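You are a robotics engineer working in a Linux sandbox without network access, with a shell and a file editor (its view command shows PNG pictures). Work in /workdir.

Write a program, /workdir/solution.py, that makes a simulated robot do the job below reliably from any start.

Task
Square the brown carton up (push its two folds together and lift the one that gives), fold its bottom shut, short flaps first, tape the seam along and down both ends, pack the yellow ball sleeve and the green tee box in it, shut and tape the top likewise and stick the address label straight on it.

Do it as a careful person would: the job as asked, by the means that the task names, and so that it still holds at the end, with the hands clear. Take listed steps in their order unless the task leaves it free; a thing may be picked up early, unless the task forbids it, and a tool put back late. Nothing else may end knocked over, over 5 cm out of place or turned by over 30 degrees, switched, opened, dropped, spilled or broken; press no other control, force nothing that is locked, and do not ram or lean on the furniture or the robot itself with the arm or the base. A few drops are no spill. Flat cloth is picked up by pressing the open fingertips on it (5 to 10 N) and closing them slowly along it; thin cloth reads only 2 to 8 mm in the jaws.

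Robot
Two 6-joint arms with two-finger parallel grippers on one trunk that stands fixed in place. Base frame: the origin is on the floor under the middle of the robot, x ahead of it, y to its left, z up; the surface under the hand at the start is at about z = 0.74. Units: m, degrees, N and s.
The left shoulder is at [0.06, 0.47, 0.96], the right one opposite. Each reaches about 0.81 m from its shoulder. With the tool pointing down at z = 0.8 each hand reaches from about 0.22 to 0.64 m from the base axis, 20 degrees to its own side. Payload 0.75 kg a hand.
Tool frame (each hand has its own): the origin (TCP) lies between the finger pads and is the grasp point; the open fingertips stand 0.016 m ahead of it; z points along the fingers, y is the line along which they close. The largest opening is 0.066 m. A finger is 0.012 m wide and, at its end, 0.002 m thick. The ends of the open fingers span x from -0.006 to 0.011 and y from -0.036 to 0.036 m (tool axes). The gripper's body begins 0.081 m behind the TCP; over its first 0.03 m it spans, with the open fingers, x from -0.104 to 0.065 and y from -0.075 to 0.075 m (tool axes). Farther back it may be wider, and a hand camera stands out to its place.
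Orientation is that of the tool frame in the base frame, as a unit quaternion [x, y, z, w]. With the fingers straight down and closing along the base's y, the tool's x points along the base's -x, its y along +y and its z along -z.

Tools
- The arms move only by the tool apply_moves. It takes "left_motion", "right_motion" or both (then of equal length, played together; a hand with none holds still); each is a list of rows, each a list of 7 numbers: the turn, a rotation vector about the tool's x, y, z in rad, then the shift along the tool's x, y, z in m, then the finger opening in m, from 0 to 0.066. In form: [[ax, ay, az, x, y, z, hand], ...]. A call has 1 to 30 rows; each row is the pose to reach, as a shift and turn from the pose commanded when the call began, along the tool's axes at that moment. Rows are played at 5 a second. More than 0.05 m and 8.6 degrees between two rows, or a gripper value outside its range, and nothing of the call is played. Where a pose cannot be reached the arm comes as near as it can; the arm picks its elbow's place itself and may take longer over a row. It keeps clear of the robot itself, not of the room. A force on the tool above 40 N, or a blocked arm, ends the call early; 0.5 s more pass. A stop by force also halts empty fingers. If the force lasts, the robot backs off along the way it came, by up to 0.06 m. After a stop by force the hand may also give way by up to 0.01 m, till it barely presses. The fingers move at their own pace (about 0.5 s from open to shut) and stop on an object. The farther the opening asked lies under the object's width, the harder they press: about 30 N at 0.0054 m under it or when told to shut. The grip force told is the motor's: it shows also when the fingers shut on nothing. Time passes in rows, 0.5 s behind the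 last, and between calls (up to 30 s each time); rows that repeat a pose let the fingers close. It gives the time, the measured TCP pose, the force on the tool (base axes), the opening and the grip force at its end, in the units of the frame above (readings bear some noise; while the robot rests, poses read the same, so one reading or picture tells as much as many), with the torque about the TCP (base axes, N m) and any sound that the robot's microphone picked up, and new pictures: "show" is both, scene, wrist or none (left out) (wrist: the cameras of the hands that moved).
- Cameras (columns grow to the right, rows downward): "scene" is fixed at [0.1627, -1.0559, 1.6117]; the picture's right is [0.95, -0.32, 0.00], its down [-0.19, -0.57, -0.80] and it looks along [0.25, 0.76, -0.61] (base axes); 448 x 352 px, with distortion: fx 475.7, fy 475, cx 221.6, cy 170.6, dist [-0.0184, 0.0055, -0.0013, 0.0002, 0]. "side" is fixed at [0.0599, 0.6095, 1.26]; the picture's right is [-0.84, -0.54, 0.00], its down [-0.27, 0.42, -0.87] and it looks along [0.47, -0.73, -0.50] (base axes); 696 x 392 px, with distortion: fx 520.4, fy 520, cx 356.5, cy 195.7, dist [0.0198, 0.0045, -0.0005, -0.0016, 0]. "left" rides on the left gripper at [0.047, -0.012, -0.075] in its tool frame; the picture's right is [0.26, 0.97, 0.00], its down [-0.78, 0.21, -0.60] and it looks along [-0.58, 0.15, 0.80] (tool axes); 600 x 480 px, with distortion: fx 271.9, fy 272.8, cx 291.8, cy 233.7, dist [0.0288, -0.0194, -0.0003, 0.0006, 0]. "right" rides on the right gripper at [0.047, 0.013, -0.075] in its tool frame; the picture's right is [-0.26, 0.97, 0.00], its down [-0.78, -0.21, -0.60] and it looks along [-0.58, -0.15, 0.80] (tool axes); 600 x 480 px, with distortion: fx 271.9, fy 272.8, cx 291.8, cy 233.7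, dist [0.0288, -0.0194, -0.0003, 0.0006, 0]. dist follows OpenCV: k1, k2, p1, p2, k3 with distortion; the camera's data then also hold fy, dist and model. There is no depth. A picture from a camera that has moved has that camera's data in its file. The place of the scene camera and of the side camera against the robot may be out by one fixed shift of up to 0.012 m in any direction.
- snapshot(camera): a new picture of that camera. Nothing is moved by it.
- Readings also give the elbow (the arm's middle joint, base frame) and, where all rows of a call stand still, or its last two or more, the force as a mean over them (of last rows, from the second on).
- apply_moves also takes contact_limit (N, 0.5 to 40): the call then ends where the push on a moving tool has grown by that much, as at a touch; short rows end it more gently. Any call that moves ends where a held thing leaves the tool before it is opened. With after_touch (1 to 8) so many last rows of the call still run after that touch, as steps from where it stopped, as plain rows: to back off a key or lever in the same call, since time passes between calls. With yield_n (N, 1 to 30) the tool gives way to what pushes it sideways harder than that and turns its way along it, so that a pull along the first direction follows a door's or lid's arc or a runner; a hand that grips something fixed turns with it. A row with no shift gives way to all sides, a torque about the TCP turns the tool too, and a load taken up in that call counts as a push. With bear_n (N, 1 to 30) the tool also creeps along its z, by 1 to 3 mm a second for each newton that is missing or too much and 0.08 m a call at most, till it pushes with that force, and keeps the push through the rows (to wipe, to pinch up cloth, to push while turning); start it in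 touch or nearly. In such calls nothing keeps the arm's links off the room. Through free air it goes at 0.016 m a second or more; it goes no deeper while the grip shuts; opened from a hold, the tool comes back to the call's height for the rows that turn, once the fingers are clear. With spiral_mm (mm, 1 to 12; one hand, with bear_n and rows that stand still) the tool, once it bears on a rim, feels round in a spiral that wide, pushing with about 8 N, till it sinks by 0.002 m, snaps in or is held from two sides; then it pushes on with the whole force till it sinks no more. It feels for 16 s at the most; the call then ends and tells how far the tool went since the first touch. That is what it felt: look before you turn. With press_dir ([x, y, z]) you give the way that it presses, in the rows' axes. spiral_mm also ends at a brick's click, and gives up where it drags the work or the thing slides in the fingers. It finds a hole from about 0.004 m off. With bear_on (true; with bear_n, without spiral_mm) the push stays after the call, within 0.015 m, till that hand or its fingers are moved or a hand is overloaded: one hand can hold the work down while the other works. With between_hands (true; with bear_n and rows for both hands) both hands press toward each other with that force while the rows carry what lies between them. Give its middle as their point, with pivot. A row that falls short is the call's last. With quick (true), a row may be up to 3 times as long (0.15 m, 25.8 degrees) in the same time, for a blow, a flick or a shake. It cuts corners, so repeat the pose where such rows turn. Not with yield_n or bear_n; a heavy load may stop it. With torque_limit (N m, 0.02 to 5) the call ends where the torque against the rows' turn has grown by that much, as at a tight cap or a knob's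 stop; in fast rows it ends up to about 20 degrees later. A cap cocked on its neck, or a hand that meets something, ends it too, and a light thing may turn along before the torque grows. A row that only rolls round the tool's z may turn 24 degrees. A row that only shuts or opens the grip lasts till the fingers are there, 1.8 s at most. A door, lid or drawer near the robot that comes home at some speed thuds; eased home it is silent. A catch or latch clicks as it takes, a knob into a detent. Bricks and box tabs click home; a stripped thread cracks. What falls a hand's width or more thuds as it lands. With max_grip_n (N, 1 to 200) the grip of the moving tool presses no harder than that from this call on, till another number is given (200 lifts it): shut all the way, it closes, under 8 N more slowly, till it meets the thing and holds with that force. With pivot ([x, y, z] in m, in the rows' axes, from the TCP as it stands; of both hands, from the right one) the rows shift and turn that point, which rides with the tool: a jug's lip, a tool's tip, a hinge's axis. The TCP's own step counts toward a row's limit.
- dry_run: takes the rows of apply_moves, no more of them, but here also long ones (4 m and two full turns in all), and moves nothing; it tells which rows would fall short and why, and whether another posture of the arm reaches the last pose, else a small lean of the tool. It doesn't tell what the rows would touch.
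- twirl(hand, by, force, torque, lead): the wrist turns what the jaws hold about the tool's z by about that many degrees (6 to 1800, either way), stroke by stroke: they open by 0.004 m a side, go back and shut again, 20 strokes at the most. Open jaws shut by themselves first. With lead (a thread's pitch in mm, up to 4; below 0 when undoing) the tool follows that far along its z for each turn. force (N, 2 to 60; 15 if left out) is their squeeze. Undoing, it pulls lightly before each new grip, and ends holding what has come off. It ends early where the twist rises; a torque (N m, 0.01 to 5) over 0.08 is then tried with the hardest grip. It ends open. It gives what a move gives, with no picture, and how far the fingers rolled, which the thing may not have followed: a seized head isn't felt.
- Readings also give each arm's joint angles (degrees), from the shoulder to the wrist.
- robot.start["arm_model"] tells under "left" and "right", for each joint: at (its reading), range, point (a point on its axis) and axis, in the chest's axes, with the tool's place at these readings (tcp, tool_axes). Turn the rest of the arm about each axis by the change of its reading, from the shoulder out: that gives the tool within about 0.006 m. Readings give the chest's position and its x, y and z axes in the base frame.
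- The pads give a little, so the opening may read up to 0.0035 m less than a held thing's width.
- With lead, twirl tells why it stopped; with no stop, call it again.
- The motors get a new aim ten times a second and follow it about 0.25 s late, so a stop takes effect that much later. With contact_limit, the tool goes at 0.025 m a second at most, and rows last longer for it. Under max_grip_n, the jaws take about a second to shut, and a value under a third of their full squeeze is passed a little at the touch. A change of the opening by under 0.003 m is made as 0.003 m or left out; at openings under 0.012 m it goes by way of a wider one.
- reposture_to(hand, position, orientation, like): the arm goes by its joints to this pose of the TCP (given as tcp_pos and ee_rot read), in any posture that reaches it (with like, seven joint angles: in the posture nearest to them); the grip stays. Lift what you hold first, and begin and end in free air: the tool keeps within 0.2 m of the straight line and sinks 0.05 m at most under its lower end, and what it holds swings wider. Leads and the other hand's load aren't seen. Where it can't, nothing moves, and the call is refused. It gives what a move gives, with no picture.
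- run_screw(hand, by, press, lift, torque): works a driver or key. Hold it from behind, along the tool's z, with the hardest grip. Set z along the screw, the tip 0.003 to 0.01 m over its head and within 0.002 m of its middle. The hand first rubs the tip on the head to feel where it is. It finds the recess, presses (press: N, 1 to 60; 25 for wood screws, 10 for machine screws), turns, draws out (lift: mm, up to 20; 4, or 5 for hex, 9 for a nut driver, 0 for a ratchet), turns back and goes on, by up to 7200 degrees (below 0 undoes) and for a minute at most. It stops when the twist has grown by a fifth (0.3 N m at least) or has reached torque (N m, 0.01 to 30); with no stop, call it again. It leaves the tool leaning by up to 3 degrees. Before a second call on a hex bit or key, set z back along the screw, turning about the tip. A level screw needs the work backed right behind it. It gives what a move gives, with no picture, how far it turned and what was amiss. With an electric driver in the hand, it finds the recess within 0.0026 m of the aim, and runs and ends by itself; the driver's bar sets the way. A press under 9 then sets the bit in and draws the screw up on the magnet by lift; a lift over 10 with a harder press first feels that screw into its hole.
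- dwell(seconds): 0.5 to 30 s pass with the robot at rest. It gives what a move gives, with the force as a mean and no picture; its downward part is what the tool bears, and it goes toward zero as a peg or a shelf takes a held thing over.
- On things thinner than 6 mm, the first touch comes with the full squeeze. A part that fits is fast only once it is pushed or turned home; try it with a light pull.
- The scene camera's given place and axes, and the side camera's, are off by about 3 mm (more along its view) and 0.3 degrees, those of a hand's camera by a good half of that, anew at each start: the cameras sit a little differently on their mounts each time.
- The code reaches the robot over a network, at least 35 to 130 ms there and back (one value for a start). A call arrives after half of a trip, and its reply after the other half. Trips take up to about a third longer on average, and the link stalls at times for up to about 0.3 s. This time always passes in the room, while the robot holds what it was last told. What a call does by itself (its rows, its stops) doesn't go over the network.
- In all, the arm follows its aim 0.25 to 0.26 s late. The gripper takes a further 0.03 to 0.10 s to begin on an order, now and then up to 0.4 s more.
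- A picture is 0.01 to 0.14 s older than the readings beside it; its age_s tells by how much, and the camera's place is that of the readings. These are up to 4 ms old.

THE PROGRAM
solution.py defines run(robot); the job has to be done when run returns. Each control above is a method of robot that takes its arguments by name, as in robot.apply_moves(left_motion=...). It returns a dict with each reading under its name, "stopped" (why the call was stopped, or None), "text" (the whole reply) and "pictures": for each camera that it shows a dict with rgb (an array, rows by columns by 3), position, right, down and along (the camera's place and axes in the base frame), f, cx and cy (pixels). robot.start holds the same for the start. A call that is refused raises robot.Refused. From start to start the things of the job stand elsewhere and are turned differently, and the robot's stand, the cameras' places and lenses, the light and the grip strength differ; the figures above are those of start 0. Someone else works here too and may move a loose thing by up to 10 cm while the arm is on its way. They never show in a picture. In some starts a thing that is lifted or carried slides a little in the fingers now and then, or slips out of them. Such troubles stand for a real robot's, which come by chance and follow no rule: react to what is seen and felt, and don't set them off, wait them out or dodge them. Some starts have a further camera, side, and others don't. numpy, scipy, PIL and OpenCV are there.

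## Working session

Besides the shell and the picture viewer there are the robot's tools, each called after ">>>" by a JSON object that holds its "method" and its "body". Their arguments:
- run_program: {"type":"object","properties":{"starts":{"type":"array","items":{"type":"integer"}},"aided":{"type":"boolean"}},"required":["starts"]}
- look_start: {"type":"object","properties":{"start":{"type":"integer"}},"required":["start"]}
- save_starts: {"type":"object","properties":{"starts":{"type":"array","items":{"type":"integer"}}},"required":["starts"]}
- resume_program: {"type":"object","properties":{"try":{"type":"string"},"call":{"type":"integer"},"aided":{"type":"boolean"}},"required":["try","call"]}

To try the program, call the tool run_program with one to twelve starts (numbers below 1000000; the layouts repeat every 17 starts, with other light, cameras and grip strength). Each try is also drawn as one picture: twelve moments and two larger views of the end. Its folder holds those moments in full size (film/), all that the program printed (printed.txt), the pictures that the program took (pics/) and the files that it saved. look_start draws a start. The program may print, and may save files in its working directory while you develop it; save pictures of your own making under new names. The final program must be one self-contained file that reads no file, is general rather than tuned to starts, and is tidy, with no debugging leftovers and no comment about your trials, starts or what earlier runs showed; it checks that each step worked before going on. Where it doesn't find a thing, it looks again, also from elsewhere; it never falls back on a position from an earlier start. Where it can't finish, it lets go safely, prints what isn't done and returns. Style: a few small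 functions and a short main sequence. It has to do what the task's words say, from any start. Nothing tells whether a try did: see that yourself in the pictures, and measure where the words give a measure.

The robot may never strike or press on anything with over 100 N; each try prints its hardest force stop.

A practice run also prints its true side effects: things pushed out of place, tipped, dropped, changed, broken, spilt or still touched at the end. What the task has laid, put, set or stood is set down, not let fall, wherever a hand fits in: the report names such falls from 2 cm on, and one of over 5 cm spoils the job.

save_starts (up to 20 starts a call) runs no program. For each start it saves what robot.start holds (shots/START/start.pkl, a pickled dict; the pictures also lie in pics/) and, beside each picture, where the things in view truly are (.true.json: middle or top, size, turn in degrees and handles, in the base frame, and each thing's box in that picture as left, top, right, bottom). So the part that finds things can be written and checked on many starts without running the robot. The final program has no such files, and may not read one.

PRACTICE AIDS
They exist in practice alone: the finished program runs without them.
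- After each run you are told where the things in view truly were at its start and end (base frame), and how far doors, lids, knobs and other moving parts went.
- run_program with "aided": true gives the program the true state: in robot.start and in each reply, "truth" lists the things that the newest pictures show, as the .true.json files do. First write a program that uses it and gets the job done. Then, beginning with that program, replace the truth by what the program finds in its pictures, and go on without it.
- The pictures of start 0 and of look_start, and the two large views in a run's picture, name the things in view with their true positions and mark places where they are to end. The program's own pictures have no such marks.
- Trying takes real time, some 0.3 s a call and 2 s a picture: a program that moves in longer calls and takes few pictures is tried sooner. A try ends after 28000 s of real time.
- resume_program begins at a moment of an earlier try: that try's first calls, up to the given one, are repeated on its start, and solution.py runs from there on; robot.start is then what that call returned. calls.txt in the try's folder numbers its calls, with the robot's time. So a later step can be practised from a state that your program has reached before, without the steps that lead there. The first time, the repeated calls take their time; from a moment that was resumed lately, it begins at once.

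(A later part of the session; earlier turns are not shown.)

```bash
cd /workdir/new && sed -n 1,430p e_steps.py
```

```text
# ---------------------------------------------------------------- setting down, and trying again

def from_above(*path):
    return [moved(path[0], 0.06 * Z), *path]


def put_down(arm, place):
    """Set down what the hand holds, and let go."""
    hand = place @ pose(inv(arm.in_hand)[:3, 3], arm.taken.T)
    hanging = TABLE - corners(carried(hand @ arm.in_hand, arm.held.parts()))[:, 2].min()
    arm.begin(lambda: [moved(hand, max(0.11, hanging + 0.04) * Z), hand], margin=0.004)
    arm.move(moved(hand, 0.012 * Z), step=0.012)
    arm.leave(place)
    arm.move(moved(hand, 0.002 * Z), step=0.003)
    arm.jaws(min(arm.width + 0.025, OPEN))
    arm.shift(0.07 * Z, step=0.015)


def withdraw(arm):
    """Put back what the hand holds, and get it clear of whatever it touches."""
    arm.push = np.zeros(3)
    for _ in range(3):
        with suppress(Failed):
            return put_down(arm, arm.origin) if arm.held else arm.let_go(np.clip(arm.width + 0.015 * (not arm.grip), 0.035, OPEN))


def seek(rig, thing, arms):
    """Look for a thing with these hands, if need be from other sides and all over the table."""
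    last = thing.T
    spots = sorted(grid((0.35, 0.55), np.arange(-0.65, 0.4, 0.25), last[2, 3]), key=lambda spot: distance(pose(spot), last))
    looks = [(last, 80, (0.12, 0.12, 0.8)), (last, 40, (0.3, 0.3, np.pi)), (last, 110, (0.3, 0.3, np.pi))]
    for thing.T, around, reach in looks + [(pose(spot, last[:3, :3]), 40, (0.21, 0.21, np.pi)) for spot in spots]:
        with suppress(Failed):
            for arm in arms:
                arm.watch(thing, around)
            return rig.locate(thing, reach=reach, guises=thing.guises())
    thing.T = last
    raise Failed(f"the {thing.name} is lost")


def strayed(rig, *things):
    """How far the first thing is from where it was thought to be, as far as the cameras show it from where they are."""
    try:
        return rig.locate(*things)
    except Failed:
        return 0.0


def attempt(step, rig, thing, *more, arms=None):
    """Do a step on a thing; where that fails, get the hands clear, look again and begin the step anew."""
    for _ in range(6):
        try:
            return step(rig, thing, *more)
        except Failed as why:
            print(f"Beginning a step anew, as {why}.")
        for arm in arms or rig.arms:
            withdraw(arm)
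            if arm.held:
                raise Failed(f"the {arm.held.name} cannot be put down")
        seek(rig, thing, arms or rig.arms)
        for arm in arms or rig.arms:
            arm.watch(rig.carton)
    return step(rig, thing, *more)


def dragging(carton, goal, x, z, lean, toward):
    """The path of a hand whose fingertips press on the carton's top, over the spot x, z, and draw it to a pose."""
    T = tool(np.r_[at(carton.T, [x, 0, z])[:2], corners(carton.boxes())[:, 2].max()], tilt(heading(toward), lean), x=-heading(toward))
    return from_above(T, goal @ inv(carton.T) @ T)


def drag(rig, carton, goal, spots):
    """Draw the carton toward a pose, with each of the hands on the best of its spots.

    The fingertips of a single hand draw best open and side by side; those of two hands are shut, so that it can turn.
    Chance has a say in the choice, so that fingertips that slip are set on another way the next time."""
    def dislike(x, z, lean, toward):
        return lean / 60 + RANDOM.uniform(0, 0.2) + 3 * (len(spots) == 1) * abs(heading(toward + 90) @ (goal - carton.T)[:3, 3])

    path, ends = partial(dragging, carton, goal), []
    for arm, option in [(arm, arm.begin(path, spots[arm], carton, OPEN * (len(spots) == 1), dislike=dislike)) for arm in spots]:
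        _, start, end = path(*option)
        ends.append(moved(end, arm.press(-7 * Z, start)))
        arm.push = arm.push + 3 * (end - start)[:3, 3] / max(distance(start, end), 0.02)
    rig.together(ends, arms=spots, step=0.01)
    carton.T = goal
    for arm in spots:
        arm.lift_off()
    rig.locate(carton, reach=(0.05, 0.05, 0.4))


def brushing(rig, start, end):
    """A cost for how close the carton comes to other things on its way between two poses."""
    way = [box for s in np.linspace(0.2, 1, 5) for box in rig.carton.placed(blend(start, end, s)).boxes()]
    return lacking(gap(way, rig.furniture[1:] + rig.boxes(rig.carton)), 0.025)


def next_stop(rig, start, goal):
    """Where to draw the carton next on its way to a pose, round what is in the way."""
    direct = blend(start, goal, 0.1 / max(distance(start, goal), 0.1))
    stops = [pose(start[:3, 3] + rot(Z, a) @ (direct - start)[:3, 3], direct[:3, :3]) for a in range(-60, 61, 15)]
    return min(stops, key=lambda stop: distance(stop, goal) / 0.05 + max(brushing(rig, start, stop), brushing(rig, goal, goal)))


def slide(rig, carton, goal, hand):
    """Bring the carton to a pose. One hand only draws it along; it takes both to turn it, as it lies flat."""
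    goal, directions = carton.placed(goal).T, range(-180, 180, 45)
    ends = {arm: list(product([-0.14 * SIGN[arm.side]], (-0.03, 0.03, 0.08), (0, 15, 30), directions)) for arm in rig.arms}
    for _ in range(8):
        stop = next_stop(rig, carton.T, goal)
        if carton.skew < 10 and angle(carton.T, goal) > 6 and all(
                arm.choose(partial(dragging, carton, stop), ends[arm], carton)[0] < 1 for arm in ends):
            drag(rig, carton, stop, ends)
        elif distance(carton.T, goal) > 0.015:
            hand.other.watch(carton)
            stop = next_stop(rig, carton.T, pose(goal[:3, 3], carton.T[:3, :3]))
            drag(rig, carton, stop, {hand: list(product([0], [0], (0, 12), directions))})
        else:
            return
    raise Failed("the carton does not slide into place")


# ---------------------------------------------------------------- squaring the carton

def fold(skew):
    """Where the fold that gives is, in the frame of the wall that lies on the table."""
    return LENGTH / 2 * X + WIDTH * heading(skew)


def on_lying(carton, tip, lean, x, sway=0.0):
    """A tool pose given in the frame of the wall that lies on the table: x toward the fold that gives, y up."""
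    return carton.T @ carton.wall(2) @ pose(tip, rot(Y, sway)) @ tool(np.zeros(3), rot(Z, lean) @ -Y, x=x)


def at_low_fold(carton, off, along, sway, k):
    return on_lying(carton, np.array([-LENGTH / 2 - 0.001 - off, -CARD, along]), 45, k * Z, sway)


LOW_FOLD = list(product((0, -0.015, 0.015), (0, -20, 20), (-1, 1)))


def at_high_fold(carton, skew, off=0.0):
    return on_lying(carton, fold(skew) + [0.005 + off, 0.001, 0], -38, X)


def on_upper_wall(carton, skew, side):
    along, lean = {"left": (0.16, 35), "right": (0.04, -17)}[side]
    return on_lying(carton, fold(skew) + [-along, 0.005, 0], lean, SIGN[side] * X)


def push_folds(rig, carton):
    """Push the two folds together and lift the one that gives, till the walls stand upright."""
    left, right = rig.arms
    first = carton.skew if carton.skew > 5 else 0

    def tips(skew, off=0.0, up=0.0):
        return moved(at_low_fold(carton, off, *spot), low + up * Z), moved(at_high_fold(carton, skew, off), high + up * Z)

    def push(force, skew):
        right.push = force * foot @ unit(-LENGTH / 2 * X - fold(skew) - 0.05 * Y * (skew > 20))
        left.push, right.push = -right.push * [1, 1, 0] - 3 * Z, right.push - 3 * Z * (skew == 0)
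        rig.together(tips(skew), tips(skew), step=0.005 if skew < 40 else 0.01)

    spot = left.begin(lambda *spot: from_above(at_low_fold(carton, 0.012, *spot)), LOW_FOLD, carton, 0.0, margin=0.005,
                      dislike=lambda along, sway, _: 20 * abs(along) + abs(sway) / 50)
    right.begin(lambda: from_above(at_high_fold(carton, first, 0.012), at_high_fold(carton, 90)), work=carton, width=OPEN)
    foot, low = (carton.T @ carton.wall(2))[:3, :3], left.press(-4 * Z, at_low_fold(carton, 0.012, *spot))
    high = RANDOM.uniform(-0.004, 0) * Z if first else right.press(-4 * Z, at_high_fold(carton, 0, 0.012))
    left.push = right.push = np.zeros(3)
    rig.together(tips(first, 0.012, 0.002), step=0.01)  # leaning fingertips would jam if they slid on the table
    rig.together(tips(first, 0, 0.002), step=0.005)
    push(0, first)
    for skew in [first, first, first + 3] + [skew for skew in (10, 20, 40, 60, 75, 88) if skew > first + 6]:
        push(np.interp(skew, (20, 40, 75, 88), (22, 12, 10, 6)), skew)
    carton.become(carton.skewed(91))
    carton.spread = RACKING
    left.push, right.push = np.zeros(3), -2 * foot[:, 0] - 6 * Z
    rig.together(*[(left.aim, moved(right.aim, -0.003 * Z))] * 3)
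    left.shift(0.015 * Z - 0.02 * foot[:, 0], step=0.005)


def overbend(rig, carton):
    """While the left hand keeps the walls up, the right one takes over and bends them on, for they spring back."""
    left, right = rig.arms

    def top(side, skew=None):
        return on_upper_wall(carton, skew or carton.skew, side)

    left.begin(lambda: from_above(top("left")), work=carton, width=OPEN)
    if carton.skew < 75:
        raise Failed("the fold did not give")
    left.press(-10 * Z, top("left"))
    right.push = np.zeros(3)
    right.move(moved(right.aim, 0.015 * Z), moved(top("right"), 0.015 * Z), step=0.008)
    offset = right.press(-10 * Z, top("right"))
    left.lift_off()
    left.watch(carton, 100)
    for skew in (100, 110, 120, 130, 134):
        right.push = carton.T[:3, 0] - np.interp(skew, (100, 120), (10, 3)) * Z
        right.move(moved(top("right", skew), offset), step=0.01)
    right.push = np.zeros(3)
    right.move(*[moved(top("right", skew), offset) for skew in range(130, 75, -5)], step=0.01)
    carton.become(carton.skewed(80))
    right.lift_off()


def over_edge(x, lean, k):
    """The tool's pose in a flap's frame, with the jaws over the flap's end."""
    return tool(np.array([x, -CARD / 2, FLAP - 0.028]), rot(Y, lean) @ -Z, y=k * Y)


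def carrying(carton, place, pitch, lean, k):
    """The path of the hand that takes the lying carton by its topmost flap and sets it down at a place."""
    goal, hold = carton.placed(place).T, carton.crease(3) @ over_edge(0, lean, k)
    taken, halfway = swung(hold, rot(X, pitch)), blend(carton.T, goal, 0.4)
    halfway[2, 3] = TABLE + 0.19
    down = moved(goal, 0.001 * Z) @ (hold if goal[2, 2] > 0.9 else taken)
    return [backed(carton.T @ taken, 0.06), carton.T @ taken, halfway @ hold, moved(goal, 0.045 * Z) @ hold, down, backed(down, 0.06)]


CARRYING = list(product((22, 35), (-10, -20, -35, -50, -65), (1, -1)))


def carry(rig, carton, place):
    arm, path = rig.right, partial(carrying, carton, place)
    rig.left.watch(carton.placed(rig.bench), 100)
    _, taken, *rest, _ = path(*arm.begin(path, CARRYING, carton, 0.04, margin=0.02,
                                         dislike=lambda pitch, lean, k: pitch / 30 + abs(lean + 20) / 100))
    arm.grasp(taken, 22, 0.001, 0.014)
    arm.take(carton)
    arm.move(*rest, step=0.012)
    arm.leave(place)
    arm.let_go()


def square(rig, carton):
    place = carton.placed(rig.squaring_place, skew=2.0).skewed(carton.skew).T
    carton.spread = SLIDING if carton.skew < 10 else RACKING
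    if carton.skew < 10:
        slide(rig, carton, place, rig.right)
    elif distance(carton.T, place) > 0.05 or angle(carton.T, place) > 15:
        carry(rig, carton, place)
    push_folds(rig, carton)
    overbend(rig, carton)
    rig.locate(carton)
    if carton.skew < 65:
        raise Failed("the carton fell flat again")


def stand_up(rig, carton):
    if carton.T[2, 2] < 0.9:
        if carton.skew < 65:
            square(rig, carton)
        carry(rig, carton, rig.bench)
    carton.spread = FLAPPING


# ---------------------------------------------------------------- folding the flaps

def beside(rig, arm, side):
    """What the hand has to keep clear of while it works on a flap."""
    return arm.obstacles(rig.carton) + carried(rig.carton.T, rig.carton.parts(but=side))


def take_flap(arm, T):
    arm.grasp(T, 22, 0.001, 0.012)


def hold(rig, carton, arm, place):
    """Take the near long flap and slide the carton to a place.

    Once the carton has a floor, and so cannot tip or rack, the flap is also leant out of the short flaps' way."""
    def path(lean, k):
        hand = over_edge(0.07 * SIGN[arm.side], lean * SIGN[arm.side], k)
        there = carton.placed(place).flap(2, -6 if carton.lower.any() else None)
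        return [backed(carton.flap(2) @ hand, 0.06), carton.flap(2) @ hand, there @ hand]

    option = arm.begin(path, product((15, 30, 45, 60), (1, -1)), carton, 0.035, dislike=lambda lean, k: ((lean - 35) / 60) ** 2)
    _, start, end = path(*option)
    take_flap(arm, start)
    arm.move(moved(end, 0.002 * Z), end, step=0.01)
    carton.T, carton.upper[2] = carton.placed(place).T, -2


def crease_short(rig, carton):
    """Break the right short flap's crease by bending it in the jaws, or else a push on it would rack the walls."""
    arm = rig.right

    def bent(x, lean, k, folds):
        return [moved(carton.flap(1, a), 0.002 * Z) @ over_edge(x, lean, k) for a in folds]

    def path(x, lean, k, to):
        poses = bent(x, lean, k, np.linspace(carton.upper[1], to, 4))
        return [backed(poses[0], 0.06), *poses]

    *grip, to = arm.begin(path, product((-0.035, 0, 0.035), range(-45, 46, 15), (1, -1), (36, 42, 48)), carton, 0.035,
                          boxes=beside(rig, arm, 1), dislike=lambda x, lean, k, to: (lean / 90) ** 2 - to / 25)
    take_flap(arm, path(*grip, to)[1])
    arm.move(*bent(*grip, np.r_[np.linspace(carton.upper[1], to, 12), np.linspace(to, 20, 5)]))
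    carton.upper[1] = 20
    arm.let_go()


def push_short(rig, carton, side, to):
    """Push a short flap over with the shut fingertips; gives the way back.

    They push near its end and close to the wall that is held, for there they rack the walls the least."""
    arm, near = rig.arms[side], 1 - 2 * side

    def pushing(option, folds, off=0.0):
        sway, lean, k = option
        tips = [rot(X, -a) @ [0.056 * near, -CARD - 0.002 - off, 0.063] for a in folds]
        return [carton.skewed(90).flap(side, 0) @ tool(tip, rot(Y, -near * sway) @ tilt(Y, lean), x=k * X) for tip in tips]

    def folds(count):
        return np.linspace(min(carton.upper[side], 30), to, count)

    option = arm.begin(lambda *option: pushing(option, folds(1), 0.045) + pushing(option, folds(5)), product((18, 24), (15, 30), (1, -1)),
                       carton, 0.0, boxes=beside(rig, arm, side), dislike=lambda sway, lean, k: sway / 100)
    arm.move(*pushing(option, folds(1), 0.012))
    arm.move(*pushing(option, folds(28)), step=0.005)
    carton.become(carton.skewed(90))
    carton.upper[side] = 90
    return pushing(option, np.linspace(to, 50, 8)) + pushing(option, [40], 0.04)


def pinch_short(rig, carton):
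    """Pinch the right short flap down against its wall, so that it springs back no further than shut."""
    arm = rig.right

    def path(x, sway, k):
        return [carton.flap(1, 0) @ tool(np.array([x, y, z]), rot(Y, -sway) @ -Z, x=k * X)
                for y, z in ((0.018, 0.07), (0.018, -0.026), (0, -0.026))]

    above, wide, narrow = path(*arm.begin(path, product((0.015, 0.03, 0.04, 0.05), (10, 20, 30), (1, -1)), carton, OPEN,
                                          look=False, boxes=beside(rig, arm, 1), margin=0.02))
    arm.move(wide, step=0.008)
    with suppress(Failed):  # the flap's end slips along the pad, which the robot may take for a loss
        arm.move(*[blend(wide, narrow, s) for s in (0.25, 0.5, 0.75)], grip=[0.055, 0.045, 0.035])
    with suppress(Failed):
        arm.move(narrow, narrow, grip=0.009)
    with suppress(Failed):
        arm.jaws(0, 10)
    doubled = arm.width > 1.5 * CARD
    with suppress(Failed):
        arm.move(*[blend(narrow, wide, s) for s in (0.5, 1, 1)], grip=[0.04, 0.055, 0.055])
    arm.move(wide, above, grip=0.055)
    carton.upper[1] = 90 if doubled else 10
    if not doubled:
        raise Failed("the short flap has not gone down")


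def bend_long(rig, carton, side, back_to):
    """The right hand takes a long flap by its side edge, bends it over and eases it back a way; it keeps hold."""
    arm, end = rig.right, 1 if side == 2 else -1

    def bent(lean, k, folds):
        hand = tool(np.array([end * (LENGTH / 2 - 0.023), -CARD / 2, 0.06]), rot(Y, end * lean) @ -Z, y=k * Y)
        return [carton.flap(side, a) @ hand for a in folds]

    def path(*grip):
        poses = bent(*grip, np.linspace(carton.upper[side], 78, 4))
        return [backed(poses[0], 0.06), *poses]

    grip = arm.begin(path, product((60, 75, 90, 105), (1, -1)), carton, 0.035, boxes=beside(rig, arm, side),
                     dislike=lambda lean, k: ((lean - 90) / 60) ** 2)
    take_flap(arm, path(*grip)[1])
    if side == 2:
        carton.T = carton.placed(rig.bench).T
        arm.move(path(*grip)[1], step=0.01)
    arm.move(*bent(*grip, np.r_[np.linspace(carton.upper[side], 78, 16), np.linspace(78, back_to, 6)]))
    carton.upper[side] = back_to - 3


def on_flaps(rig, carton, way):
    """Bring the left hand over the seam; gives its poses on a way of places across and above the seam."""
    def path(lean, k):
        return [carton.T @ tool(np.array([0.065, y, TOP + z]), tilt(-X, lean), y=k * Y) for y, z in way]

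    return path(*rig.left.begin(path, product((30, 40, 45), (1, -1)), carton, OPEN, dislike=lambda lean, k: -lean / 100))


def press_flaps(rig, carton, T):
    rig.left.press(-12 * Z, T)
    rig.left.jaws(0.036)
    if rig.left.press(-16 * Z, T)[2] > 0.012:
        raise Failed("the flaps do not lie flat")
    carton.upper[:] = 90


def shut_right(rig, carton):
    """Fold the right short flap in, while the left hand holds the carton."""
    if not carton.lower.any() and carton.upper[1] < 12:
        crease_short(rig, carton)
    hold(rig, carton, rig.left, rig.bench)
    rig.right.move(*push_short(rig, carton, 1, 110), step=0.01)
    carton.upper[1] = 56
    pinch_short(rig, carton)


def shut_left(rig, carton):
    """Fold the left short flap in, and the far long flap over it, which then keeps it from coming up."""
    hold(rig, carton, rig.right, rig.bench)
    rig.left.let_go()
    way_back = push_short(rig, carton, 0, 99)
    rig.right.let_go()
    bend_long(rig, carton, 3, 33)
    rig.right.let_go()
    rig.left.move(*way_back, step=0.01)
    rig.left.watch(carton)


def shut_long(rig, carton):
    """Fold the near long flap over, and press both long flaps down with the left hand, which stays there."""
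    bend_long(rig, carton, 2, 62)
    _, *over, half, flat = on_flaps(rig, carton, ((-0.027, 0.097), (-0.027, 0.055), (-0.004, 0.044), (0.002, 0.025), (0, 0.002)))
    rig.left.move(*over, step=0.008)
    rig.left.push = -6 * Z
    rig.left.move(half, step=0.004)
    rig.right.let_go(0.025)
    press_flaps(rig, carton, flat)


def shut(rig, carton):
    for step in (shut_right, shut_left, shut_long):
        attempt(step, rig, carton)
```

```bash
cd /workdir/new && sed -n 430,946p e_steps.py
```

```text
# ---------------------------------------------------------------- taping

def on_handle(lean, roll=0.0, k=1):
    """The tool's pose in the gun's frame, with the jaws over the front of the handle."""
    return pose([-0.055, -0.018, abs(roll) / 7000 - 0.003], rot(X, roll) @ axes(tilt(X, lean), y=k * Y))


TIPPED = inv(moved(on_handle(38), [-0.006, 0, -0.002]))


def fetch_gun(rig, gun):
    """Slide the gun along the table, by any hold on its handle, toward where it belongs."""
    arm = rig.right

    def way(share):
        return [blend(gun.T, rig.gun_place, s) for s in np.linspace(0, share, 4)]

    def path(share, *grip):
        poses = [T @ on_handle(*grip) for T in way(share)]
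        return [backed(poses[0], 0.1), *poses]

    def dislike(share, lean, roll, k):
        swept = [box for T in way(share)[1:] for box in gun.placed(T).boxes()]
        rooms = gap(swept, rig.furniture[1:] + rig.boxes(gun)), gap(carried(on_handle(lean, roll, k), PALM), gun.parts())
        return lacking(min(rooms), 0.01) + abs(roll) / 100 - share

    option = arm.begin(path, product((0.3, 0.6, 1), (-20, 0, 20, 34), range(-40, 41, 20), (1, -1)), gun, 0.05,
                       boxes=arm.obstacles(gun), dislike=dislike)
    _, taken, *rest = path(*option)
    arm.grasp(taken, 200, 0.012, 0.04)
    arm.move(*rest, step=0.01)
    gun.T = way(option[0])[-1]
    withdraw(arm)
    seek(rig, gun, [arm])


def take_gun(rig, gun):
    """Take the gun by its handle; as it is lifted, it tips till the handle's end bears on the hand.

    It belongs where it first lay, or where someone else has put it since."""
    arm, grips = rig.right, list(product((34, 26, 18, 10), (0, 25)))

    def path(lean, glance):
        return [gun.T @ on_handle(glance) @ pose([0.035, 0, -0.153]), moved(gun.T @ on_handle(lean), 0.1 * Z), gun.T @ on_handle(lean)]

    for _ in range(3):
        if distance(gun.T, rig.gun_place) + angle(gun.T, rig.gun_place) / 700 > 0.03 and arm.choose(path, grips, gun, margin=0.002)[0] > 1.5:
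            fetch_gun(rig, gun)
    left_at = gun.T
    _, above, taken = path(*arm.begin(path, grips, gun, 0.045, margin=0.002, dislike=lambda lean, glance: glance / 25 - lean / 40))
    arm.move(above)
    if distance(gun.T, left_at) > 0.03:
        rig.gun_place = gun.T
    arm.grasp(taken, 200, 0.012, 0.026)
    arm.take(gun)
    if distance(gun.T, rig.gun_place) > 0.03:
        arm.taken = on_handle(26)[:3, :3].T
    arm.origin, arm.in_hand = rig.gun_place, TIPPED
    arm.move(moved(taken, 0.12 * Z), step=0.01)


def rolling(rig, x, z, lean=0.0, pry=0.0):
    """The tool's pose with the gun upright and its roller x along the seam and z above the carton's top."""
    R = rot(Y, lean) @ axes(Y, x=-Z)
    T = pose(np.array([x, 0, TOP + z]) - R @ ROLLER, R) @ inv(rig.right.in_hand)
    return rig.carton.T @ swung(T, rot(Y, -pry))


WALL, TAPE_START, TAPE_END = -LENGTH / 2 - CARD - ROLLER_RADIUS, -0.048, 0.03


def roll_up(rig, carton):
    """Stick the tape's end on the right wall and roll it up to the wall's edge."""
    arm, hand = rig.right, partial(rolling, rig)
    arm.begin(lambda: [hand(WALL - 0.04, 0.02), hand(WALL, TAPE_START, 8), hand(WALL, TAPE_START, 8, 18), hand(WALL, 0.012),
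                       hand(TAPE_END, 0.012), hand(TAPE_END, 0.11, -25)], work=carton, look=False)
    rig.locate(carton, rig.gun)
    if angle(arm.in_hand, TIPPED) > 16:
        raise Failed("the gun has turned in the fingers")
    arm.move(hand(WALL - 0.04, 0.02), hand(WALL - 0.02, TAPE_START, 8))
    arm.push = 4 * carton.T[:3, 0]
    for pry in range(8, 24, 3):
        arm.move(hand(WALL, TAPE_START, 8, pry), step=0.005)
        if rig.heard("rip"):
            break
    arm.move(hand(WALL, TAPE_START, 8, pry + 2), hand(WALL, 0.002, 8, pry + 2), step=0.003)
    arm.push = np.zeros(3)
    arm.move(hand(WALL - 0.003, 0.004, 8), hand(WALL, 0.026, 4), step=0.005)


def roll_along(rig, carton):
    """Roll the tape on along the seam to beyond its middle, and cut it."""
    arm, hand = rig.right, partial(rolling, rig)
    rig.locate(carton, rig.gun)
    arm.move(hand(WALL + 0.024, 0.024), hand(WALL + 0.024, 0.016), step=0.005)
    offset = arm.press(-9 * Z, hand(WALL + 0.024, ROLLER_RADIUS))
    arm.move(moved(hand(TAPE_END, ROLLER_RADIUS), offset), step=0.008)
    arm.push = np.zeros(3)
    arm.move(hand(TAPE_END, 0.04), hand(TAPE_END, 0.11, -25), step=0.01)
    rig.locate(carton, rig.gun)


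ON_SEAM = grid(np.arange(-0.1, 0.015, 0.005), (-0.01, 0.01), TOP + 0.001)
ON_WALL = np.array([[-LENGTH / 2 - CARD - 0.001, y, TOP - down] for y in (-0.01, 0.01) for down in np.arange(0.005, 0.04, 0.004)])


def taped(rig, carton, points):
    return rig.redder(*at(carton.T, [points, points * [1, 4.5, 1]])) > 0.85


def tape_strip(rig, gun):
    """Lay a strip from the right wall to beyond the seam's middle, while the left hand holds the flaps down."""
    take_gun(rig, gun)
    rig.left.press(-16 * Z, rig.left.aim)
    roll_up(rig, rig.carton)
    roll_along(rig, rig.carton)
    put_down(rig.right, rig.right.origin)
    rig.right.watch(rig.carton)
    if not (taped(rig, rig.carton, ON_SEAM) and taped(rig, rig.carton, ON_WALL)):
        raise Failed("the tape has gaps")


def squeezing(way, hold, *grip):
    """A hand's path to a carton, along a way with it and off again; `hold` gives its pose on it at a step of the way."""
    stages = [(0, 0.05), (0, 0.015), *[(step, 0) for step in range(len(way))], (-1, 0.015), (-1, 0.05)]
    return [way[step] @ hold(step, *grip, off) for step, off in stages]


def squeezing_cost(rig, way, holds, grips, dislike):
    return sum(arm.choose(partial(squeezing, way(), hold), grips, rig.carton, arm.obstacles(rig.carton), dislike)[0]
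               for arm, hold in zip(rig.arms, holds))


def squeeze(rig, carton, force, way, holds, grips, dislike):
    """Squeeze the carton between the hands and lead it along way()."""
    chosen = [arm.begin(lambda *grip: squeezing(way(), hold, *grip), grips, carton, OPEN, boxes=arm.obstacles(carton), dislike=dislike)
              for arm, hold in zip(rig.arms, holds)]

    def hands(step, off):
        return [carton.T @ hold(step, *grip, off) for hold, grip in zip(holds, chosen)]

    rig.together(hands(0, 0.05), hands(0, 0.015), step=0.01)
    if strayed(rig, carton) > 0.015:
        raise Failed("the carton has moved")
    rig.together(hands(0, 0.004), step=0.01)
    for step, carton.T in [(0, carton.T), *enumerate(way())]:
        left, right = hands(step, 0)
        rig.right.push = force * unit((at(left, 0.016 * Z) - at(right, 0.016 * Z)) * [1, 1, 0])
        rig.left.push = -rig.right.push
        rig.together((left, right), step=0.012, turn=4)
    rig.left.push = rig.right.push = np.zeros(3)
    rig.together(hands(-1, 0.015), step=0.003)
    rig.together(hands(-1, 0.05), step=0.01)


def at_corner(out, _, roll, lean, k, off):
    """The open fingertips astride one of the carton's upright edges; `out` is the level way out of that corner."""
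    R = rot(out, roll) @ axes(tilt(-out, 90 - lean), y=k * np.cross(Z, out))
    inward = OPEN / 2 * np.cos(np.radians(roll)) - 0.007 * np.sin(np.radians(lean))
    corner = np.sign(out) * [LENGTH / 2 + CARD, WIDTH / 2 + CARD, 0] + (HEIGHT / 2 - 0.016 - OPEN / 2 * abs(R[2, 1])) * Z
    return tool(corner + (min(off, 0.015) - inward) * out + max(off - 0.015, 0) * Z, R[:, 2], y=R[:, 1])


def turn(rig, carton):
    """Give the shut carton half a turn on the bench, in two strokes, each time by two opposite corners."""
    grips, goal = list(product(range(-45, 46, 15), (35, 50, 62, 72), (1, -1))), carton.placed(swung(rig.bench, rot(Z, 180))).T
    stops = [moved(swung(goal, rot(Z, -rest)), shift) for rest in (70, 90) for shift in grid((0, -0.025, -0.05), (-0.03, 0, 0.03), 0)]

    def dislike(roll, lean, k):
        return abs(roll) / 200 + abs(lean - 45) / 100

    def way(start, end):
        return [blend(start, end, s) for s in np.linspace(0, 1, 5)]

    def holds(start, end):
        out = max(map(heading, (45, 135, 225, 315)), key=lambda corner: blend(start, end, 0.5)[1, :3] @ corner)
        return partial(at_corner, out), partial(at_corner, -out)

    def cost(*stroke):
        return brushing(rig, *stroke) + squeezing_cost(rig, partial(way, *stroke), holds(*stroke), grips, dislike)

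    for _ in range(4):
        if angle(carton.T, goal) < 12:
            return
        stop = goal if angle(carton.T, goal) < 110 else min(
            stops, key=lambda T: cost(carton.T, T) + cost(T, goal) + lacking(T[0, 3] - rig.near_edge - 0.04, 0.04))
        squeeze(rig, carton, 6, lambda: way(carton.T, stop), holds(carton.T, stop), grips, dislike)
        seek(rig, carton, rig.arms)
    raise Failed("the carton does not turn")


def hold_shut(rig, carton):
    press_flaps(rig, carton, on_flaps(rig, carton, ((0, 0.05), (0, 0.003)))[1])


def tape(rig, carton):
    """Tape the seam in two halves, with a half turn of the carton between them."""
    carton.spread = RACKING
    attempt(tape_strip, rig, rig.gun, arms=[rig.right])
    rig.left.lift_off()
    rig.left.watch(carton)
    attempt(turn, rig, carton)
    carton.T = carton.T @ pose(R=rot(Z, 180))
    attempt(hold_shut, rig, carton)
    attempt(tape_strip, rig, rig.gun, arms=[rig.right])
    rig.left.lift_off()


def flipping(carton, place):
    """How to squeeze the carton so as to turn it over about its seam: the way, the holds, the grips and their dislike."""
    turns = np.linspace(0, 180, 7)
    leans = 11 * np.cos(np.radians(np.r_[0, turns, 180]))

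    def way():
        over = [swung(place, rot(Y, a)) for a in turns]
        return [carton.T, *[moved(T, 0.195 * Z) for T in over], moved(over[-1], (TOP - 0.002) * Z)]

    def on_wall(side, step, roll, k, off):
        tip = np.array([0, -CARD - off - 0.007 * abs(np.sin(np.radians(leans[step]))), 0])
        return carton.wall(side) @ pose(-0.008 * Z, rot(Y, roll)) @ tool(tip, rot(X, -leans[step]) @ Y, y=k * X)

    holds = partial(on_wall, 0), partial(on_wall, 1)
    return way, holds, list(product(range(-30, 31, 10), (1, -1))), lambda roll, k: abs(roll) / 60


def flip(rig, carton):
    unturned = carton.placed(carton.T)
    squeeze(rig, carton, 10, *flipping(carton, rig.bench))
    carton.become(carton.placed(rig.bench, skew=90.0, upper=np.zeros(4), lower=np.full(4, 90.0), spread=FLAPPING * (np.arange(11) != 6)))
    seek(rig, carton, rig.arms)
    if taped(rig, unturned.placed(carton.T), ON_SEAM):
        carton.become(unturned.placed(carton.T))
        raise Failed("the taped side is still up")


# ---------------------------------------------------------------- the goods

def picking(thing, along, lean, turn_by, depth=0.016):
    """The path to one of the goods, with the jaws over its long sides."""
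    (_, half), = thing.bright
    tip = np.array([along * (half[0] - 0.016), 0, half[2] - depth])
    return from_above(thing.T @ pose(R=rot(Z, turn_by)) @ tool(tip, tilt(X, lean), x=-X))


def pick(arm, thing, grips):
    """Take one of the goods by the best of these grips, and lift it."""
    above, taken = picking(thing, *arm.begin(partial(picking, thing), grips, thing, OPEN,
                                             dislike=lambda along, lean, *_: abs(lean) / 200 + abs(along) / 2))
    across = 2 * thing.bright[0][1][1]
    arm.grasp(taken, 15, across - 0.006, across + 0.002)
    arm.take(thing)
    arm.move(above, step=0.015)


def unfit(rig, thing, T):
    """How badly this place suits one of the goods while the carton is worked on."""
    boxes = carried(T, thing.parts())
    (x, y, _), reach = corners(boxes).T, np.linalg.norm((T[:3, 3] - SHOULDER["left"])[:2])
    return (lacking(gap(boxes, rig.work_room), 0.02) ** 0.5 + 2 * lacking(gap(boxes, rig.boxes(thing)), 0.04)
            + lacking(gap(boxes, carton_room(rig.packing_place)), 0.08)
            + lacking(min(x.min() - rig.near_edge, rig.left_end - y.max()), 0.012)
            + lacking(min(0.62 - reach, reach - 0.34), 0.05) ** 0.5)


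PARKING = list(product((-0.5, 0, 0.5), range(-45, 46, 15), (0, 180), (0.02,)))


def effort(arm, thing, grips=PARKING):
    return arm.choose(partial(picking, thing), grips, thing)[0]


def park(rig, thing):
    """Move one of the goods out of the way; where the left hand cannot reach it, the right one passes it on."""
    places = [(pose(p, rot(Z, a)),) for a in range(0, 360, 45)
              for p in grid(np.arange(0.25, 0.64, 0.03), np.arange(-0.02, 0.5, 0.03), thing.T[2, 3])]
    for arm in rig.arms[::-1] if effort(rig.left, thing) > effort(rig.right, thing) + 2 else [rig.left]:
        if unfit(rig, thing, thing.T) > 0.3:
            pick(arm, thing, PARKING)
            _, place, _ = arm.choose(lambda T: from_above(T @ inv(arm.in_hand)), places,
                                     dislike=lambda T: 4 * unfit(rig, thing, T) + np.abs(T[:2, 3] - [0.5, 0.4]) @ [1, 3])
            put_down(arm, *place or [arm.origin])
            rig.locate(thing)
            if arm is rig.right:
                arm.watch(rig.carton)
    if unfit(rig, thing, thing.T) > 1.5:
        raise Failed(f"the {thing.name} is still in the way")


def is_in(carton, thing):
    return np.all(np.abs(at(inv(carton.T), thing.T[:3, 3])) < np.array([LENGTH, WIDTH, HEIGHT]) / 2)


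def pack(rig, thing, along, roll, incline):
    """Lay one of the goods across the carton's floor. The hand only fits in leaning, with its fingers near the far wall."""
    arm, carton, floor = rig.left, rig.carton, 0.0055 - HEIGHT / 2

    def inside(x, height, yaw=0.0, rolled=0.0):
        R = rot(Z, yaw) @ rot(Y, -rolled)
        return carton.T @ tool(rot(Z, yaw) @ [0, -0.052, 0] + [x, 0, floor + height], R @ tilt(-Y, 32), x=R @ Y)

    def path(yaw):
        return [inside(0, 0.25, yaw), inside(0, 0.175, yaw), inside(0, 0.165), inside(along, 0.1, 0, roll), inside(along, 0.05, 0, roll)]

    def above_floor():
        return at(inv(carton.T), corners(thing.boxes()))[:, 2].min() - floor

    if is_in(carton, thing):
        return
    grips = [(1, 32 - incline, a) for a in (0, 180)]
    if effort(arm, thing, grips) > 3:
        park(rig, thing)
    pick(arm, thing, grips)
    yaw, = arm.begin(path, [(50,), (-50,)], carton)
    if strayed(rig, thing) > 0.012:
        raise Failed(f"the {thing.name} has slid in the fingers")
    arm.move(*path(yaw), step=0.015)
    for limit in (7, 12):
        if above_floor() > 0.008:
            arm.shift(-(above_floor() + 0.005) * Z, contact_limit=limit)
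    arm.leave(pose(thing.T[:3, 3], axes(Z, x=thing.T[:3, 0])), carton.T[2, 3] + floor)
    arm.jaws(arm.width + 0.011)
    arm.move(inside(along, 0.1, 0, roll), inside(0, 0.15), backed(inside(0, 0.15), 0.08), step=0.015)
    rig.locate(thing, carton, reach=(0.04, 0.03, 0.4))
    if not is_in(carton, thing):
        raise Failed(f"the {thing.name} is not in the carton")


def fill(rig, carton):
    attempt(hold, rig, carton, rig.left, rig.packing_place)
    rig.left.let_go()
    attempt(pack, rig, rig.sleeve, 0.039, 9, 3)
    attempt(pack, rig, rig.tees, -0.023, 0, 12)
    rig.things = [carton, rig.feeder, rig.gun]


# ---------------------------------------------------------------- the label

def on_label(sway, k):
    """The tool's pose in the label's frame, with the jaws over the label's free end."""
    R = rot(Y, 15) @ rot(Z, -sway)
    return tool(np.array([0.015 - LABEL[0] / 2, 0.018 * np.sin(np.radians(sway)), 0]), R @ X, y=k * R @ Z)


def label_place(carton, arm):
    """On the near long flap, with the label's free end toward the hand that lays it."""
    return carton.T @ pose([0, 0.039, TOP], rot(Z, 90 - 90 * SIGN[arm.side]))


def peeling(feeder, *grip):
    T = feeder.T @ on_label(*grip)
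    return [backed(T, 0.05), T, *[moved(T, feeder.T[:3, :3] @ by) for by in ([-0.003, 0, 0.015], [-0.023, 0, 0.045], [-0.05, 0, 0.1])]]


def laying(place, grip, height, ahead=0.0):
    """The tool's pose while it lowers the label to a place, far end first."""
    held = (0.015 - LABEL[0] / 2) * X
    return place @ pose(held + [ahead, 0, height], rot(Y, 8)) @ pose(-held) @ on_label(*grip)


def plan_label(rig, feeder):
    """The hand and the grip that best serve to peel and to lay the label, and where the carton is out of their way."""
    carton = rig.carton.placed(rig.bench)

    def to_peel(arm, grip, *things):
        with supposing(rig, things=[feeder, rig.gun, *things]):
            return arm.choose(partial(peeling, feeder), [grip], feeder, rig.furniture + rig.boxes(), margin=0.02)[0]

    def to_lay(arm, grip):
        path = [laying(label_place(carton, arm), grip, height) for height in (0.09, 0.005)]
        return arm.choose(lambda: path, work=rig.carton, boxes=rig.furniture + feeder.boxes() + carton.boxes())[0]

    def aside(place):
        return (to_peel(arm, grip, carton.placed(place)) + distance(place, carton.T)
                + lacking(gap(carton.placed(place).boxes(), rig.boxes(rig.carton)), 0.03))

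    arm, grip = min([(arm, (-SIGN[arm.side] * sway, k)) for arm in rig.arms for sway in (-10, 0, 10, 20) for k in (1, -1)],
                    key=lambda way: to_peel(*way) + to_lay(*way))
    return arm, grip, min([moved(carton.T, -SIGN[arm.side] * y * Y) for y in np.arange(0, -0.34, -0.02)], key=aside)


def peel(rig, feeder, arm, grip):
    arm.begin(partial(peeling, feeder), [grip], feeder, 0.024)
    _, taken, *peeled = peeling(feeder, *grip)
    arm.grasp(taken, 200, -1, 0.003)
    arm.take(Thing("label", WHITE, feeder.bright).placed(feeder.T, floor=None))
    arm.move(*peeled, step=0.005)
    return arm.held


def lay(rig, carton, arm, grip):
    """Lower the label on to its place, allowing for how it is seen to hang in the jaws."""
    label = arm.held
    if not label:
        raise Failed("the label is lost")
    arm.begin(lambda: [laying(label_place(carton, arm), grip, height) for height in (0.09, 0.005)], work=carton)
    arm.move(laying(label_place(carton, arm), grip, 0.045))
    label.T = label.T @ pose(-0.007 * Z, rot(Y, 9))
    with suppress(Failed):
        rig.locate(label, carton, reach=(0.025, 0.025, 0.2))
    place = label_place(carton, arm)
    off = inv(place) @ label.T
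    aimed = place @ inv(pose(off[:3, 3] * [1, 1, 0], rot(Z, bearing(off[:, 0]))))
    arm.move(laying(aimed, grip, 0.045), laying(aimed, grip, 0.025, 0.004), laying(aimed, grip, 0.005), step=0.005)
    arm.leave(place, place[2, 3])


def press_on(rig, label, arm):
    """Hold the label's far half down while the other hand lets go, and press it on from end to end."""
    other, along = arm.other, label.T[:3, 0]

    def pad(x, lean, k):
        return label.T @ tool(np.array([x, 0, 0.003]), tilt(-X, lean), y=k * Y)

    option = arm.begin(lambda *option: from_above(pad(0.03, *option), pad(0, *option)), product((25, 35), (1, -1)), rig.carton,
                       0.028, look=False)
    offset = arm.press(-6 * Z, pad(0.03, *option))
    with suppress(Failed):
        other.move(*[moved(other.aim, 0.004 * Z)] * 2, grip=0.008)
    other.move(moved(other.aim, -0.03 * along), step=0.004, grip=0.008)
    other.shift(0.05 * (Z - along))
    other.watch(rig.carton)
    for x in np.linspace(0.04, -0.04, 7):
        arm.push = np.zeros(3)
        arm.move(moved(arm.aim, 0.006 * Z), moved(pad(x, *option), offset + 0.006 * Z))
        arm.push = -8 * Z
        arm.move(*[moved(pad(x, *option), offset)] * 2)
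    arm.lift_off()
    arm.watch(rig.carton)


def label_carton(rig, carton):
    arm, grip, aside = plan_label(rig, rig.feeder)
    attempt(slide, rig, carton, aside, arm.other)
    arm.other.watch(carton)
    label = attempt(peel, rig, rig.feeder, arm, grip)
    attempt(slide, rig, carton, rig.bench, arm.other, arms=[arm.other])
    arm.other.watch(carton)
    attempt(lay, rig, carton, arm, grip, arms=[arm.other])
    press_on(rig, label, arm.other)
    rig.locate(label, carton)
    if abs(label.T[:3, 0] @ carton.T[:3, 1]) > np.sin(np.radians(8)):
        raise Failed("the label lies askew")


# ---------------------------------------------------------------- where to work

def turning_room(place):
    return [(place @ pose(0.13 * Z, rot(Z, a)), np.array([0.127, 0.034, 0.13])) for a in range(0, 180, 30)]


def carton_room(place):
    return carried(place, [block([-0.108, -0.078, 0], [0.108, 0.078, 0.18])])


def best_place(rig, fixed, room, wish, weights, labour=lambda place: 0):
    """The place near the wished one where the standing carton has its room(place), stays on the table and is easy to work on."""
    def cost(place):
        return (lacking(gap(room(place), fixed), 0.025) + lacking(place[0, 3] - rig.near_edge - 0.07, 0.035)
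                + np.abs(place[:2, 3] - wish) @ weights)

    places = [standing(*wish + shift[:2]) for shift in grid(np.arange(-0.12, 0.1, 0.01), np.arange(-0.1, 0.04, 0.01))]
    return min(sorted(places, key=cost)[:36], key=lambda place: cost(place) + labour(place))


def flipping_cost(rig, place):
    """What it takes to turn the carton over here, also if it should stand a little farther out."""
    carton = rig.carton.placed(moved(place, 0.006 * X), skew=90.0, upper=np.full(4, 90.0))
    return squeezing_cost(rig, *flipping(carton, moved(place, 0.006 * X)))


def squaring_room(rig, flat):
    """What the flat carton sweeps on its way to where it lies, and what it sweeps as it is squared there."""
    way = [pose(blend(rig.carton.T, flat.T, drawn)[:3, 3], blend(rig.carton.T, flat.T, swung_by)[:3, :3])
           for drawn, swung_by in ((0.3, 0), (0.6, 0.3), (1, 0.5))]
    return ([box for T in way for box in flat.placed(T).boxes()],
            [box for skew in (flat.skew, 90, 135) for box in flat.skewed(skew).boxes()])


def squaring_cost(rig, fixed, place):
    flat = rig.carton.placed(place)
    cost = sum(lacking(gap(boxes, fixed), 0.02) for boxes in squaring_room(rig, flat))
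    cost += lacking(min(at(place, [x, 0, 0.04])[0] for x in (-0.2, 0.2)) - rig.near_edge, 0.02)
    cost += angle(place, rig.carton.T) / 100 + distance(place, rig.bench)
    for arm, skew, path, options in (
            (rig.left, 45, lambda k: [at_low_fold(flat, 0.012, 0, 0, k)], [(-1,), (1,)]),
            (rig.left, 90, lambda: [on_upper_wall(flat, 90, "left")], [()]),
            (rig.right, 90, lambda: [at_high_fold(flat, skew, 0.012) for skew in (0, 45, 90)], [()]),
            (rig.right, 135, lambda: [on_upper_wall(flat, skew, "right") for skew in (80, 135)], [()]),
            (rig.right, 80, partial(carrying, flat.skewed(80), rig.bench), CARRYING[:10])):
        if cost > 4:
            return np.inf
        cost += arm.choose(path, options, boxes=fixed + flat.skewed(skew).boxes(), margin=0.02)[0]
    return cost


def plan_places(rig):
    """Choose where the carton is folded and taped, packed, and squared, and what room all that takes."""
    fixed = rig.furniture[1:] + rig.feeder.boxes() + rig.gun.boxes()
    rig.gun_place = rig.gun.T
    places = [pose(p, rot(Z, a) @ axes(-X, x=Y)) for a in range(-20, 41, 10)
              for p in grid(np.arange(0.32, 0.52, 0.02), np.arange(-0.32, -0.09, 0.025))]
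    with supposing(rig, things=[rig.feeder, rig.gun]):
        rig.bench = best_place(rig, fixed, turning_room, np.array([0.41, -0.04]), (2, 4), partial(flipping_cost, rig))
        rig.squaring_place = min(places, key=partial(squaring_cost, rig, fixed))
    rig.packing_place = best_place(rig, fixed, carton_room, np.array([rig.bench[0, 3], 0.03]), (2, 12))
    flat = rig.carton.placed(rig.squaring_place)
    rig.work_room = (turning_room(rig.bench) + carton_room(rig.packing_place) + sum(squaring_room(rig, flat), [])
                     + carried(rig.bench, [block([0, -0.06, 0], [0.32, 0.06, 0.1])])
                     + carried(flat.T @ flat.wall(2), [block([-0.25, 0, -0.06], [0, 0.1, 0.06])]))


def clear_bench(rig, _):
    plan_places(rig)
    for thing in sorted((rig.sleeve, rig.tees), key=partial(effort, rig.left)):
        attempt(park, rig, thing)
    rig.left.watch(rig.carton)
```

```bash
cd /workdir/new && cat rp.py; cat t9.py; cat t8.py; cat mk.py; cat ../lg.sh; cat ../sm.sh; ls ../runs | tail -30
```

```text
"""Replay helpers: loc(run, call) gives the rig before that locate and its views."""
import glob, pickle, os, json, builtins
os.makedirs('/tmp/rp', exist_ok=True); os.chdir('/tmp/rp')
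for f in sorted(glob.glob('/workdir/new/[a-f]_*.py')) + ['/workdir/new/h.py']: exec(compile(open(f).read(), f, 'exec'))
print = builtins.print
def rundir(run): return glob.glob(f'/workdir/runs/{run}*')[0]
def pic_of(d, call):
    """The picture that call number `call` returned."""
    calls = [l.split() for l in open(d + '/calls.txt')]; snaps = [int(c[0]) for c in calls if c[-1] == 'snapshot']
    fs = sorted([f for f in glob.glob(d + '/pics/*.png') if '/000_' not in f], key=lambda f: int(os.path.basename(f).split('_')[0]))
    return fs[snaps.index(call) - len(snaps)]
def loc(run, call):
    d = rundir(run); c, snaps, blob, truth, last = next(l for l in pickle.load(open(d + '/locs.pkl', 'rb')) if l[0] == call)
    objs, (things, k) = restore(blob); rig = objs['rig']; rig.note(last); H.truth, H.calls, H.rig = truth, c, rig
    return rig, [shot(rig, pic_of(d, s)) for s in snaps if s <= call], things, k
def shot(rig, f):
    cam = next(c for c in rig.cameras if f.endswith('_' + c.name + '.png'))
    if cam.arm:
        j = json.load(open(f[:-3] + 'json')); T = pose(j['position'], axes(j['along'], x=j['right'])) @ inv(cam.mount)
        q = min(cam.arm.nominal.solutions(T), key=lambda q: np.abs(q - cam.arm.q).sum(), default=cam.arm.q)
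        if np.abs(q - cam.arm.q).max() > 0.1: rig.last = dict(rig.last, **{cam.name + '_joint angles': np.insert(np.degrees(q), 2, 0)})
    return rig.view(cam).develop({'rgb': cv2.imread(f)[..., ::-1].copy()})
def draw(views, things, others=(), out='/workdir/v/a.png', scale=1.0, cols=2):
    ims = []
    for v in views:
        im = v.rgb.copy(); im[v.free == 0] //= 2
        for t in things:
            hiding = list(others) + [b for o in things if o is not t for b in o.boxes()]
            owner, local, px, out_ = outline(v, t, hiding)
            if len(owner):
                found, clear = seek_edges(v, t.colour, px, out_, 3); good = clear & (np.abs(((found - px) * out_).sum(1)) < 2.5)
                for p, g in zip(px, good): cv2.circle(im, tuple(np.int32(p)), 1, (0, 255, 0) if g else (255, 0, 255), -1)
        im = cv2.resize(im, None, fx=scale, fy=scale); pad = np.zeros((int(480 * scale), int(700 * scale), 3), np.uint8); pad[:im.shape[0], :im.shape[1]] = im; ims.append(pad)
    ims += [0 * ims[0]] * (-len(ims) % cols)
    cv2.imwrite(out, np.vstack([np.hstack(ims[k:k + cols]) for k in range(0, len(ims), cols)])[..., ::-1])
import sys
ks=[int(a) for a in sys.argv[1:]]
exec(open('pl.py').read())
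ims=[]
for k in ks:
    rig=rig_of(k); clear_bench(rig,None)
    rig.carton.T=rig.carton.placed(rig.packing_place,skew=90.0).T; rig.carton.skew=90.0; rig.carton.lower[:]=90; rig.carton.grounded()
    rig.right.watch(rig.carton)
    print(k,[(mm(t.T[:2,3]),round(bearing(t.T[:3,0])),round(unfit(rig,t,t.T),2),round(effort(rig.left,t,[(1,32-i,a) for a in (0,180)]),2)) for t,i in ((rig.sleeve,3),(rig.tees,12))],flush=True)
from pl import *
import time
for k in range(17):
    rig = rig_of(k); fixed = rig.furniture[1:] + rig.feeder.boxes() + rig.gun.boxes(); t = time.time()
    with supposing(rig, things=[rig.feeder, rig.gun]):
        a = best_place(rig, fixed, turning_room, np.array([0.41, -0.04]), (2, 4))
        b = best_place(rig, fixed, turning_room, np.array([0.41, -0.04]), (2, 4), partial(flipping_cost, rig))
        print(k, 'edge %.3f' % rig.near_edge, mm(a[:2,3]), '%.2f' % flipping_cost(rig, a), '->', mm(b[:2,3]), '%.2f' % flipping_cost(rig, b), 'gap %.0f' % (1000 * gap(turning_room(b), fixed)), '%.0fs' % (time.time() - t))
"""mk.py [run_dir point] [stop=N] [extra.py ...]: builds solution.py with the harness, resuming at a checkpoint."""
import sys, subprocess, base64, re, glob
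a = sys.argv[1:]; extra = [x for x in a if x.endswith('.py')]; stop = [x for x in a if x.startswith('stop=')]; a = [x for x in a if x not in extra + stop]
tail = ''
if a and a[1].startswith('@'):
    import pickle
    d = glob.glob(f'/workdir/runs/{a[0]}*')[0]
    blob = next(l[2] for l in pickle.load(open(d + '/locs.pkl', 'rb')) if l[0] == int(a[1][1:]))
    tail += 'AT = %s, base64.b64decode(%r)\n' % (a[1][1:], base64.b64encode(blob).decode())
elif a:
    d = glob.glob(f'/workdir/runs/{a[0]}*')[0]
    tail += 'RESUME = base64.b64decode(%r)\n' % base64.b64encode(open(f'{d}/state{int(a[1]):02d}.bin', 'rb').read()).decode()
    print(d.replace('/workdir/', ''), [l for l in open(d + '/log.txt') if l.startswith(f'== {a[1]} ')])
if stop: tail += f'STOP = {stop[0][5:]}\n'
open('/tmp/tail.py', 'w').write(tail)
subprocess.run(['/workdir/new/build.sh', 'h.py', *extra, '/tmp/tail.py'])
#!/bin/bash
# lg.sh RUN [from-pattern]: compact log
for d in /workdir/runs/$1*; do echo "--- $(basename $d)"; sed -n "/${2:-.}/,\$p" $d/log.txt | sed -E 's/ (sc|ri|le|si)( (sc|ri|le|si))* d=/ d=/; s/ \[-?[0-2] -?[0-2] -?[0-2]\] \[-?[0-2] -?[0-2] -?[0-2]\]//; s/ +/ /g; s/-0\b/0/g; s/ carton / /' | cut -c1-${W:-190}; done
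#!/bin/bash
# sm.sh RUN: only the notable lines
for d in /workdir/runs/$1*; do echo "--- $(basename $d)"; python3 - $d <<'PY'
import sys, re
point = ''
for l in open(sys.argv[1] + '/log.txt'):
    l = re.sub(r' +', ' ', l.rstrip()); l = re.sub(r' (sc|ri|le|si)( (sc|ri|le|si))* d=', ' d=', l); l = re.sub(r'-0\b(?!\.)', '0', l)
    if l.startswith('=='): point = l; continue
    show = not re.match(r' (#\d+|[lr] |why|carton|ball|tee|label|tape)|edges|places', l) or re.search('STOP|LOST|out of reach', l) and 'fill/pack' not in l or 'heard' in l and 'snap' not in l
    if m := re.search(r' cost (\S+)', l): show = float(m[1]) > (2 if 'fill/pack' in l else 1.6)
    if m := re.search(r' shows \S+ (\S+)', l): show = float(m[1]) < 0.95
    if m := re.search(r' press .*?\[(\S+) (\S+) (\S+)\]', l): show = abs(float(m[3])) > 8
    if ' see ' in l:
        shares = [float(x) for x in re.findall(r' ([01]\.\d+)', l.split(' d=')[0])]; d = float(re.search(r' d=(\d+)', l)[1])
        e = re.search(r'err \[(\S+) (\S+) (\S+)\] (-?\d+)?', l)
        show = max(shares) < 0.7 or d > 35 and 'drag' not in l or e and (max(abs(float(x)) for x in e.groups()[:3]) > 10 or abs(float(e[4] or 0)) > 3) or 'label_carton' in l
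    if show:
        if point: print(point); point = ''
        print(l[:170])
PY
done
083_start25
084_start23
085_start23
086_start20
086_start21
086_start22
086_start23
086_start25
087_start22
088_start20
089_start20
090_start20
091_start20
092_start20
093_start36
093_start43
093_start44
093_start45
093_start46
093_start48
094_start43
095_start48
096_start43
097_start44
098_start44
099_start44
100_start44
101_start44
102_start44
103_start44
```

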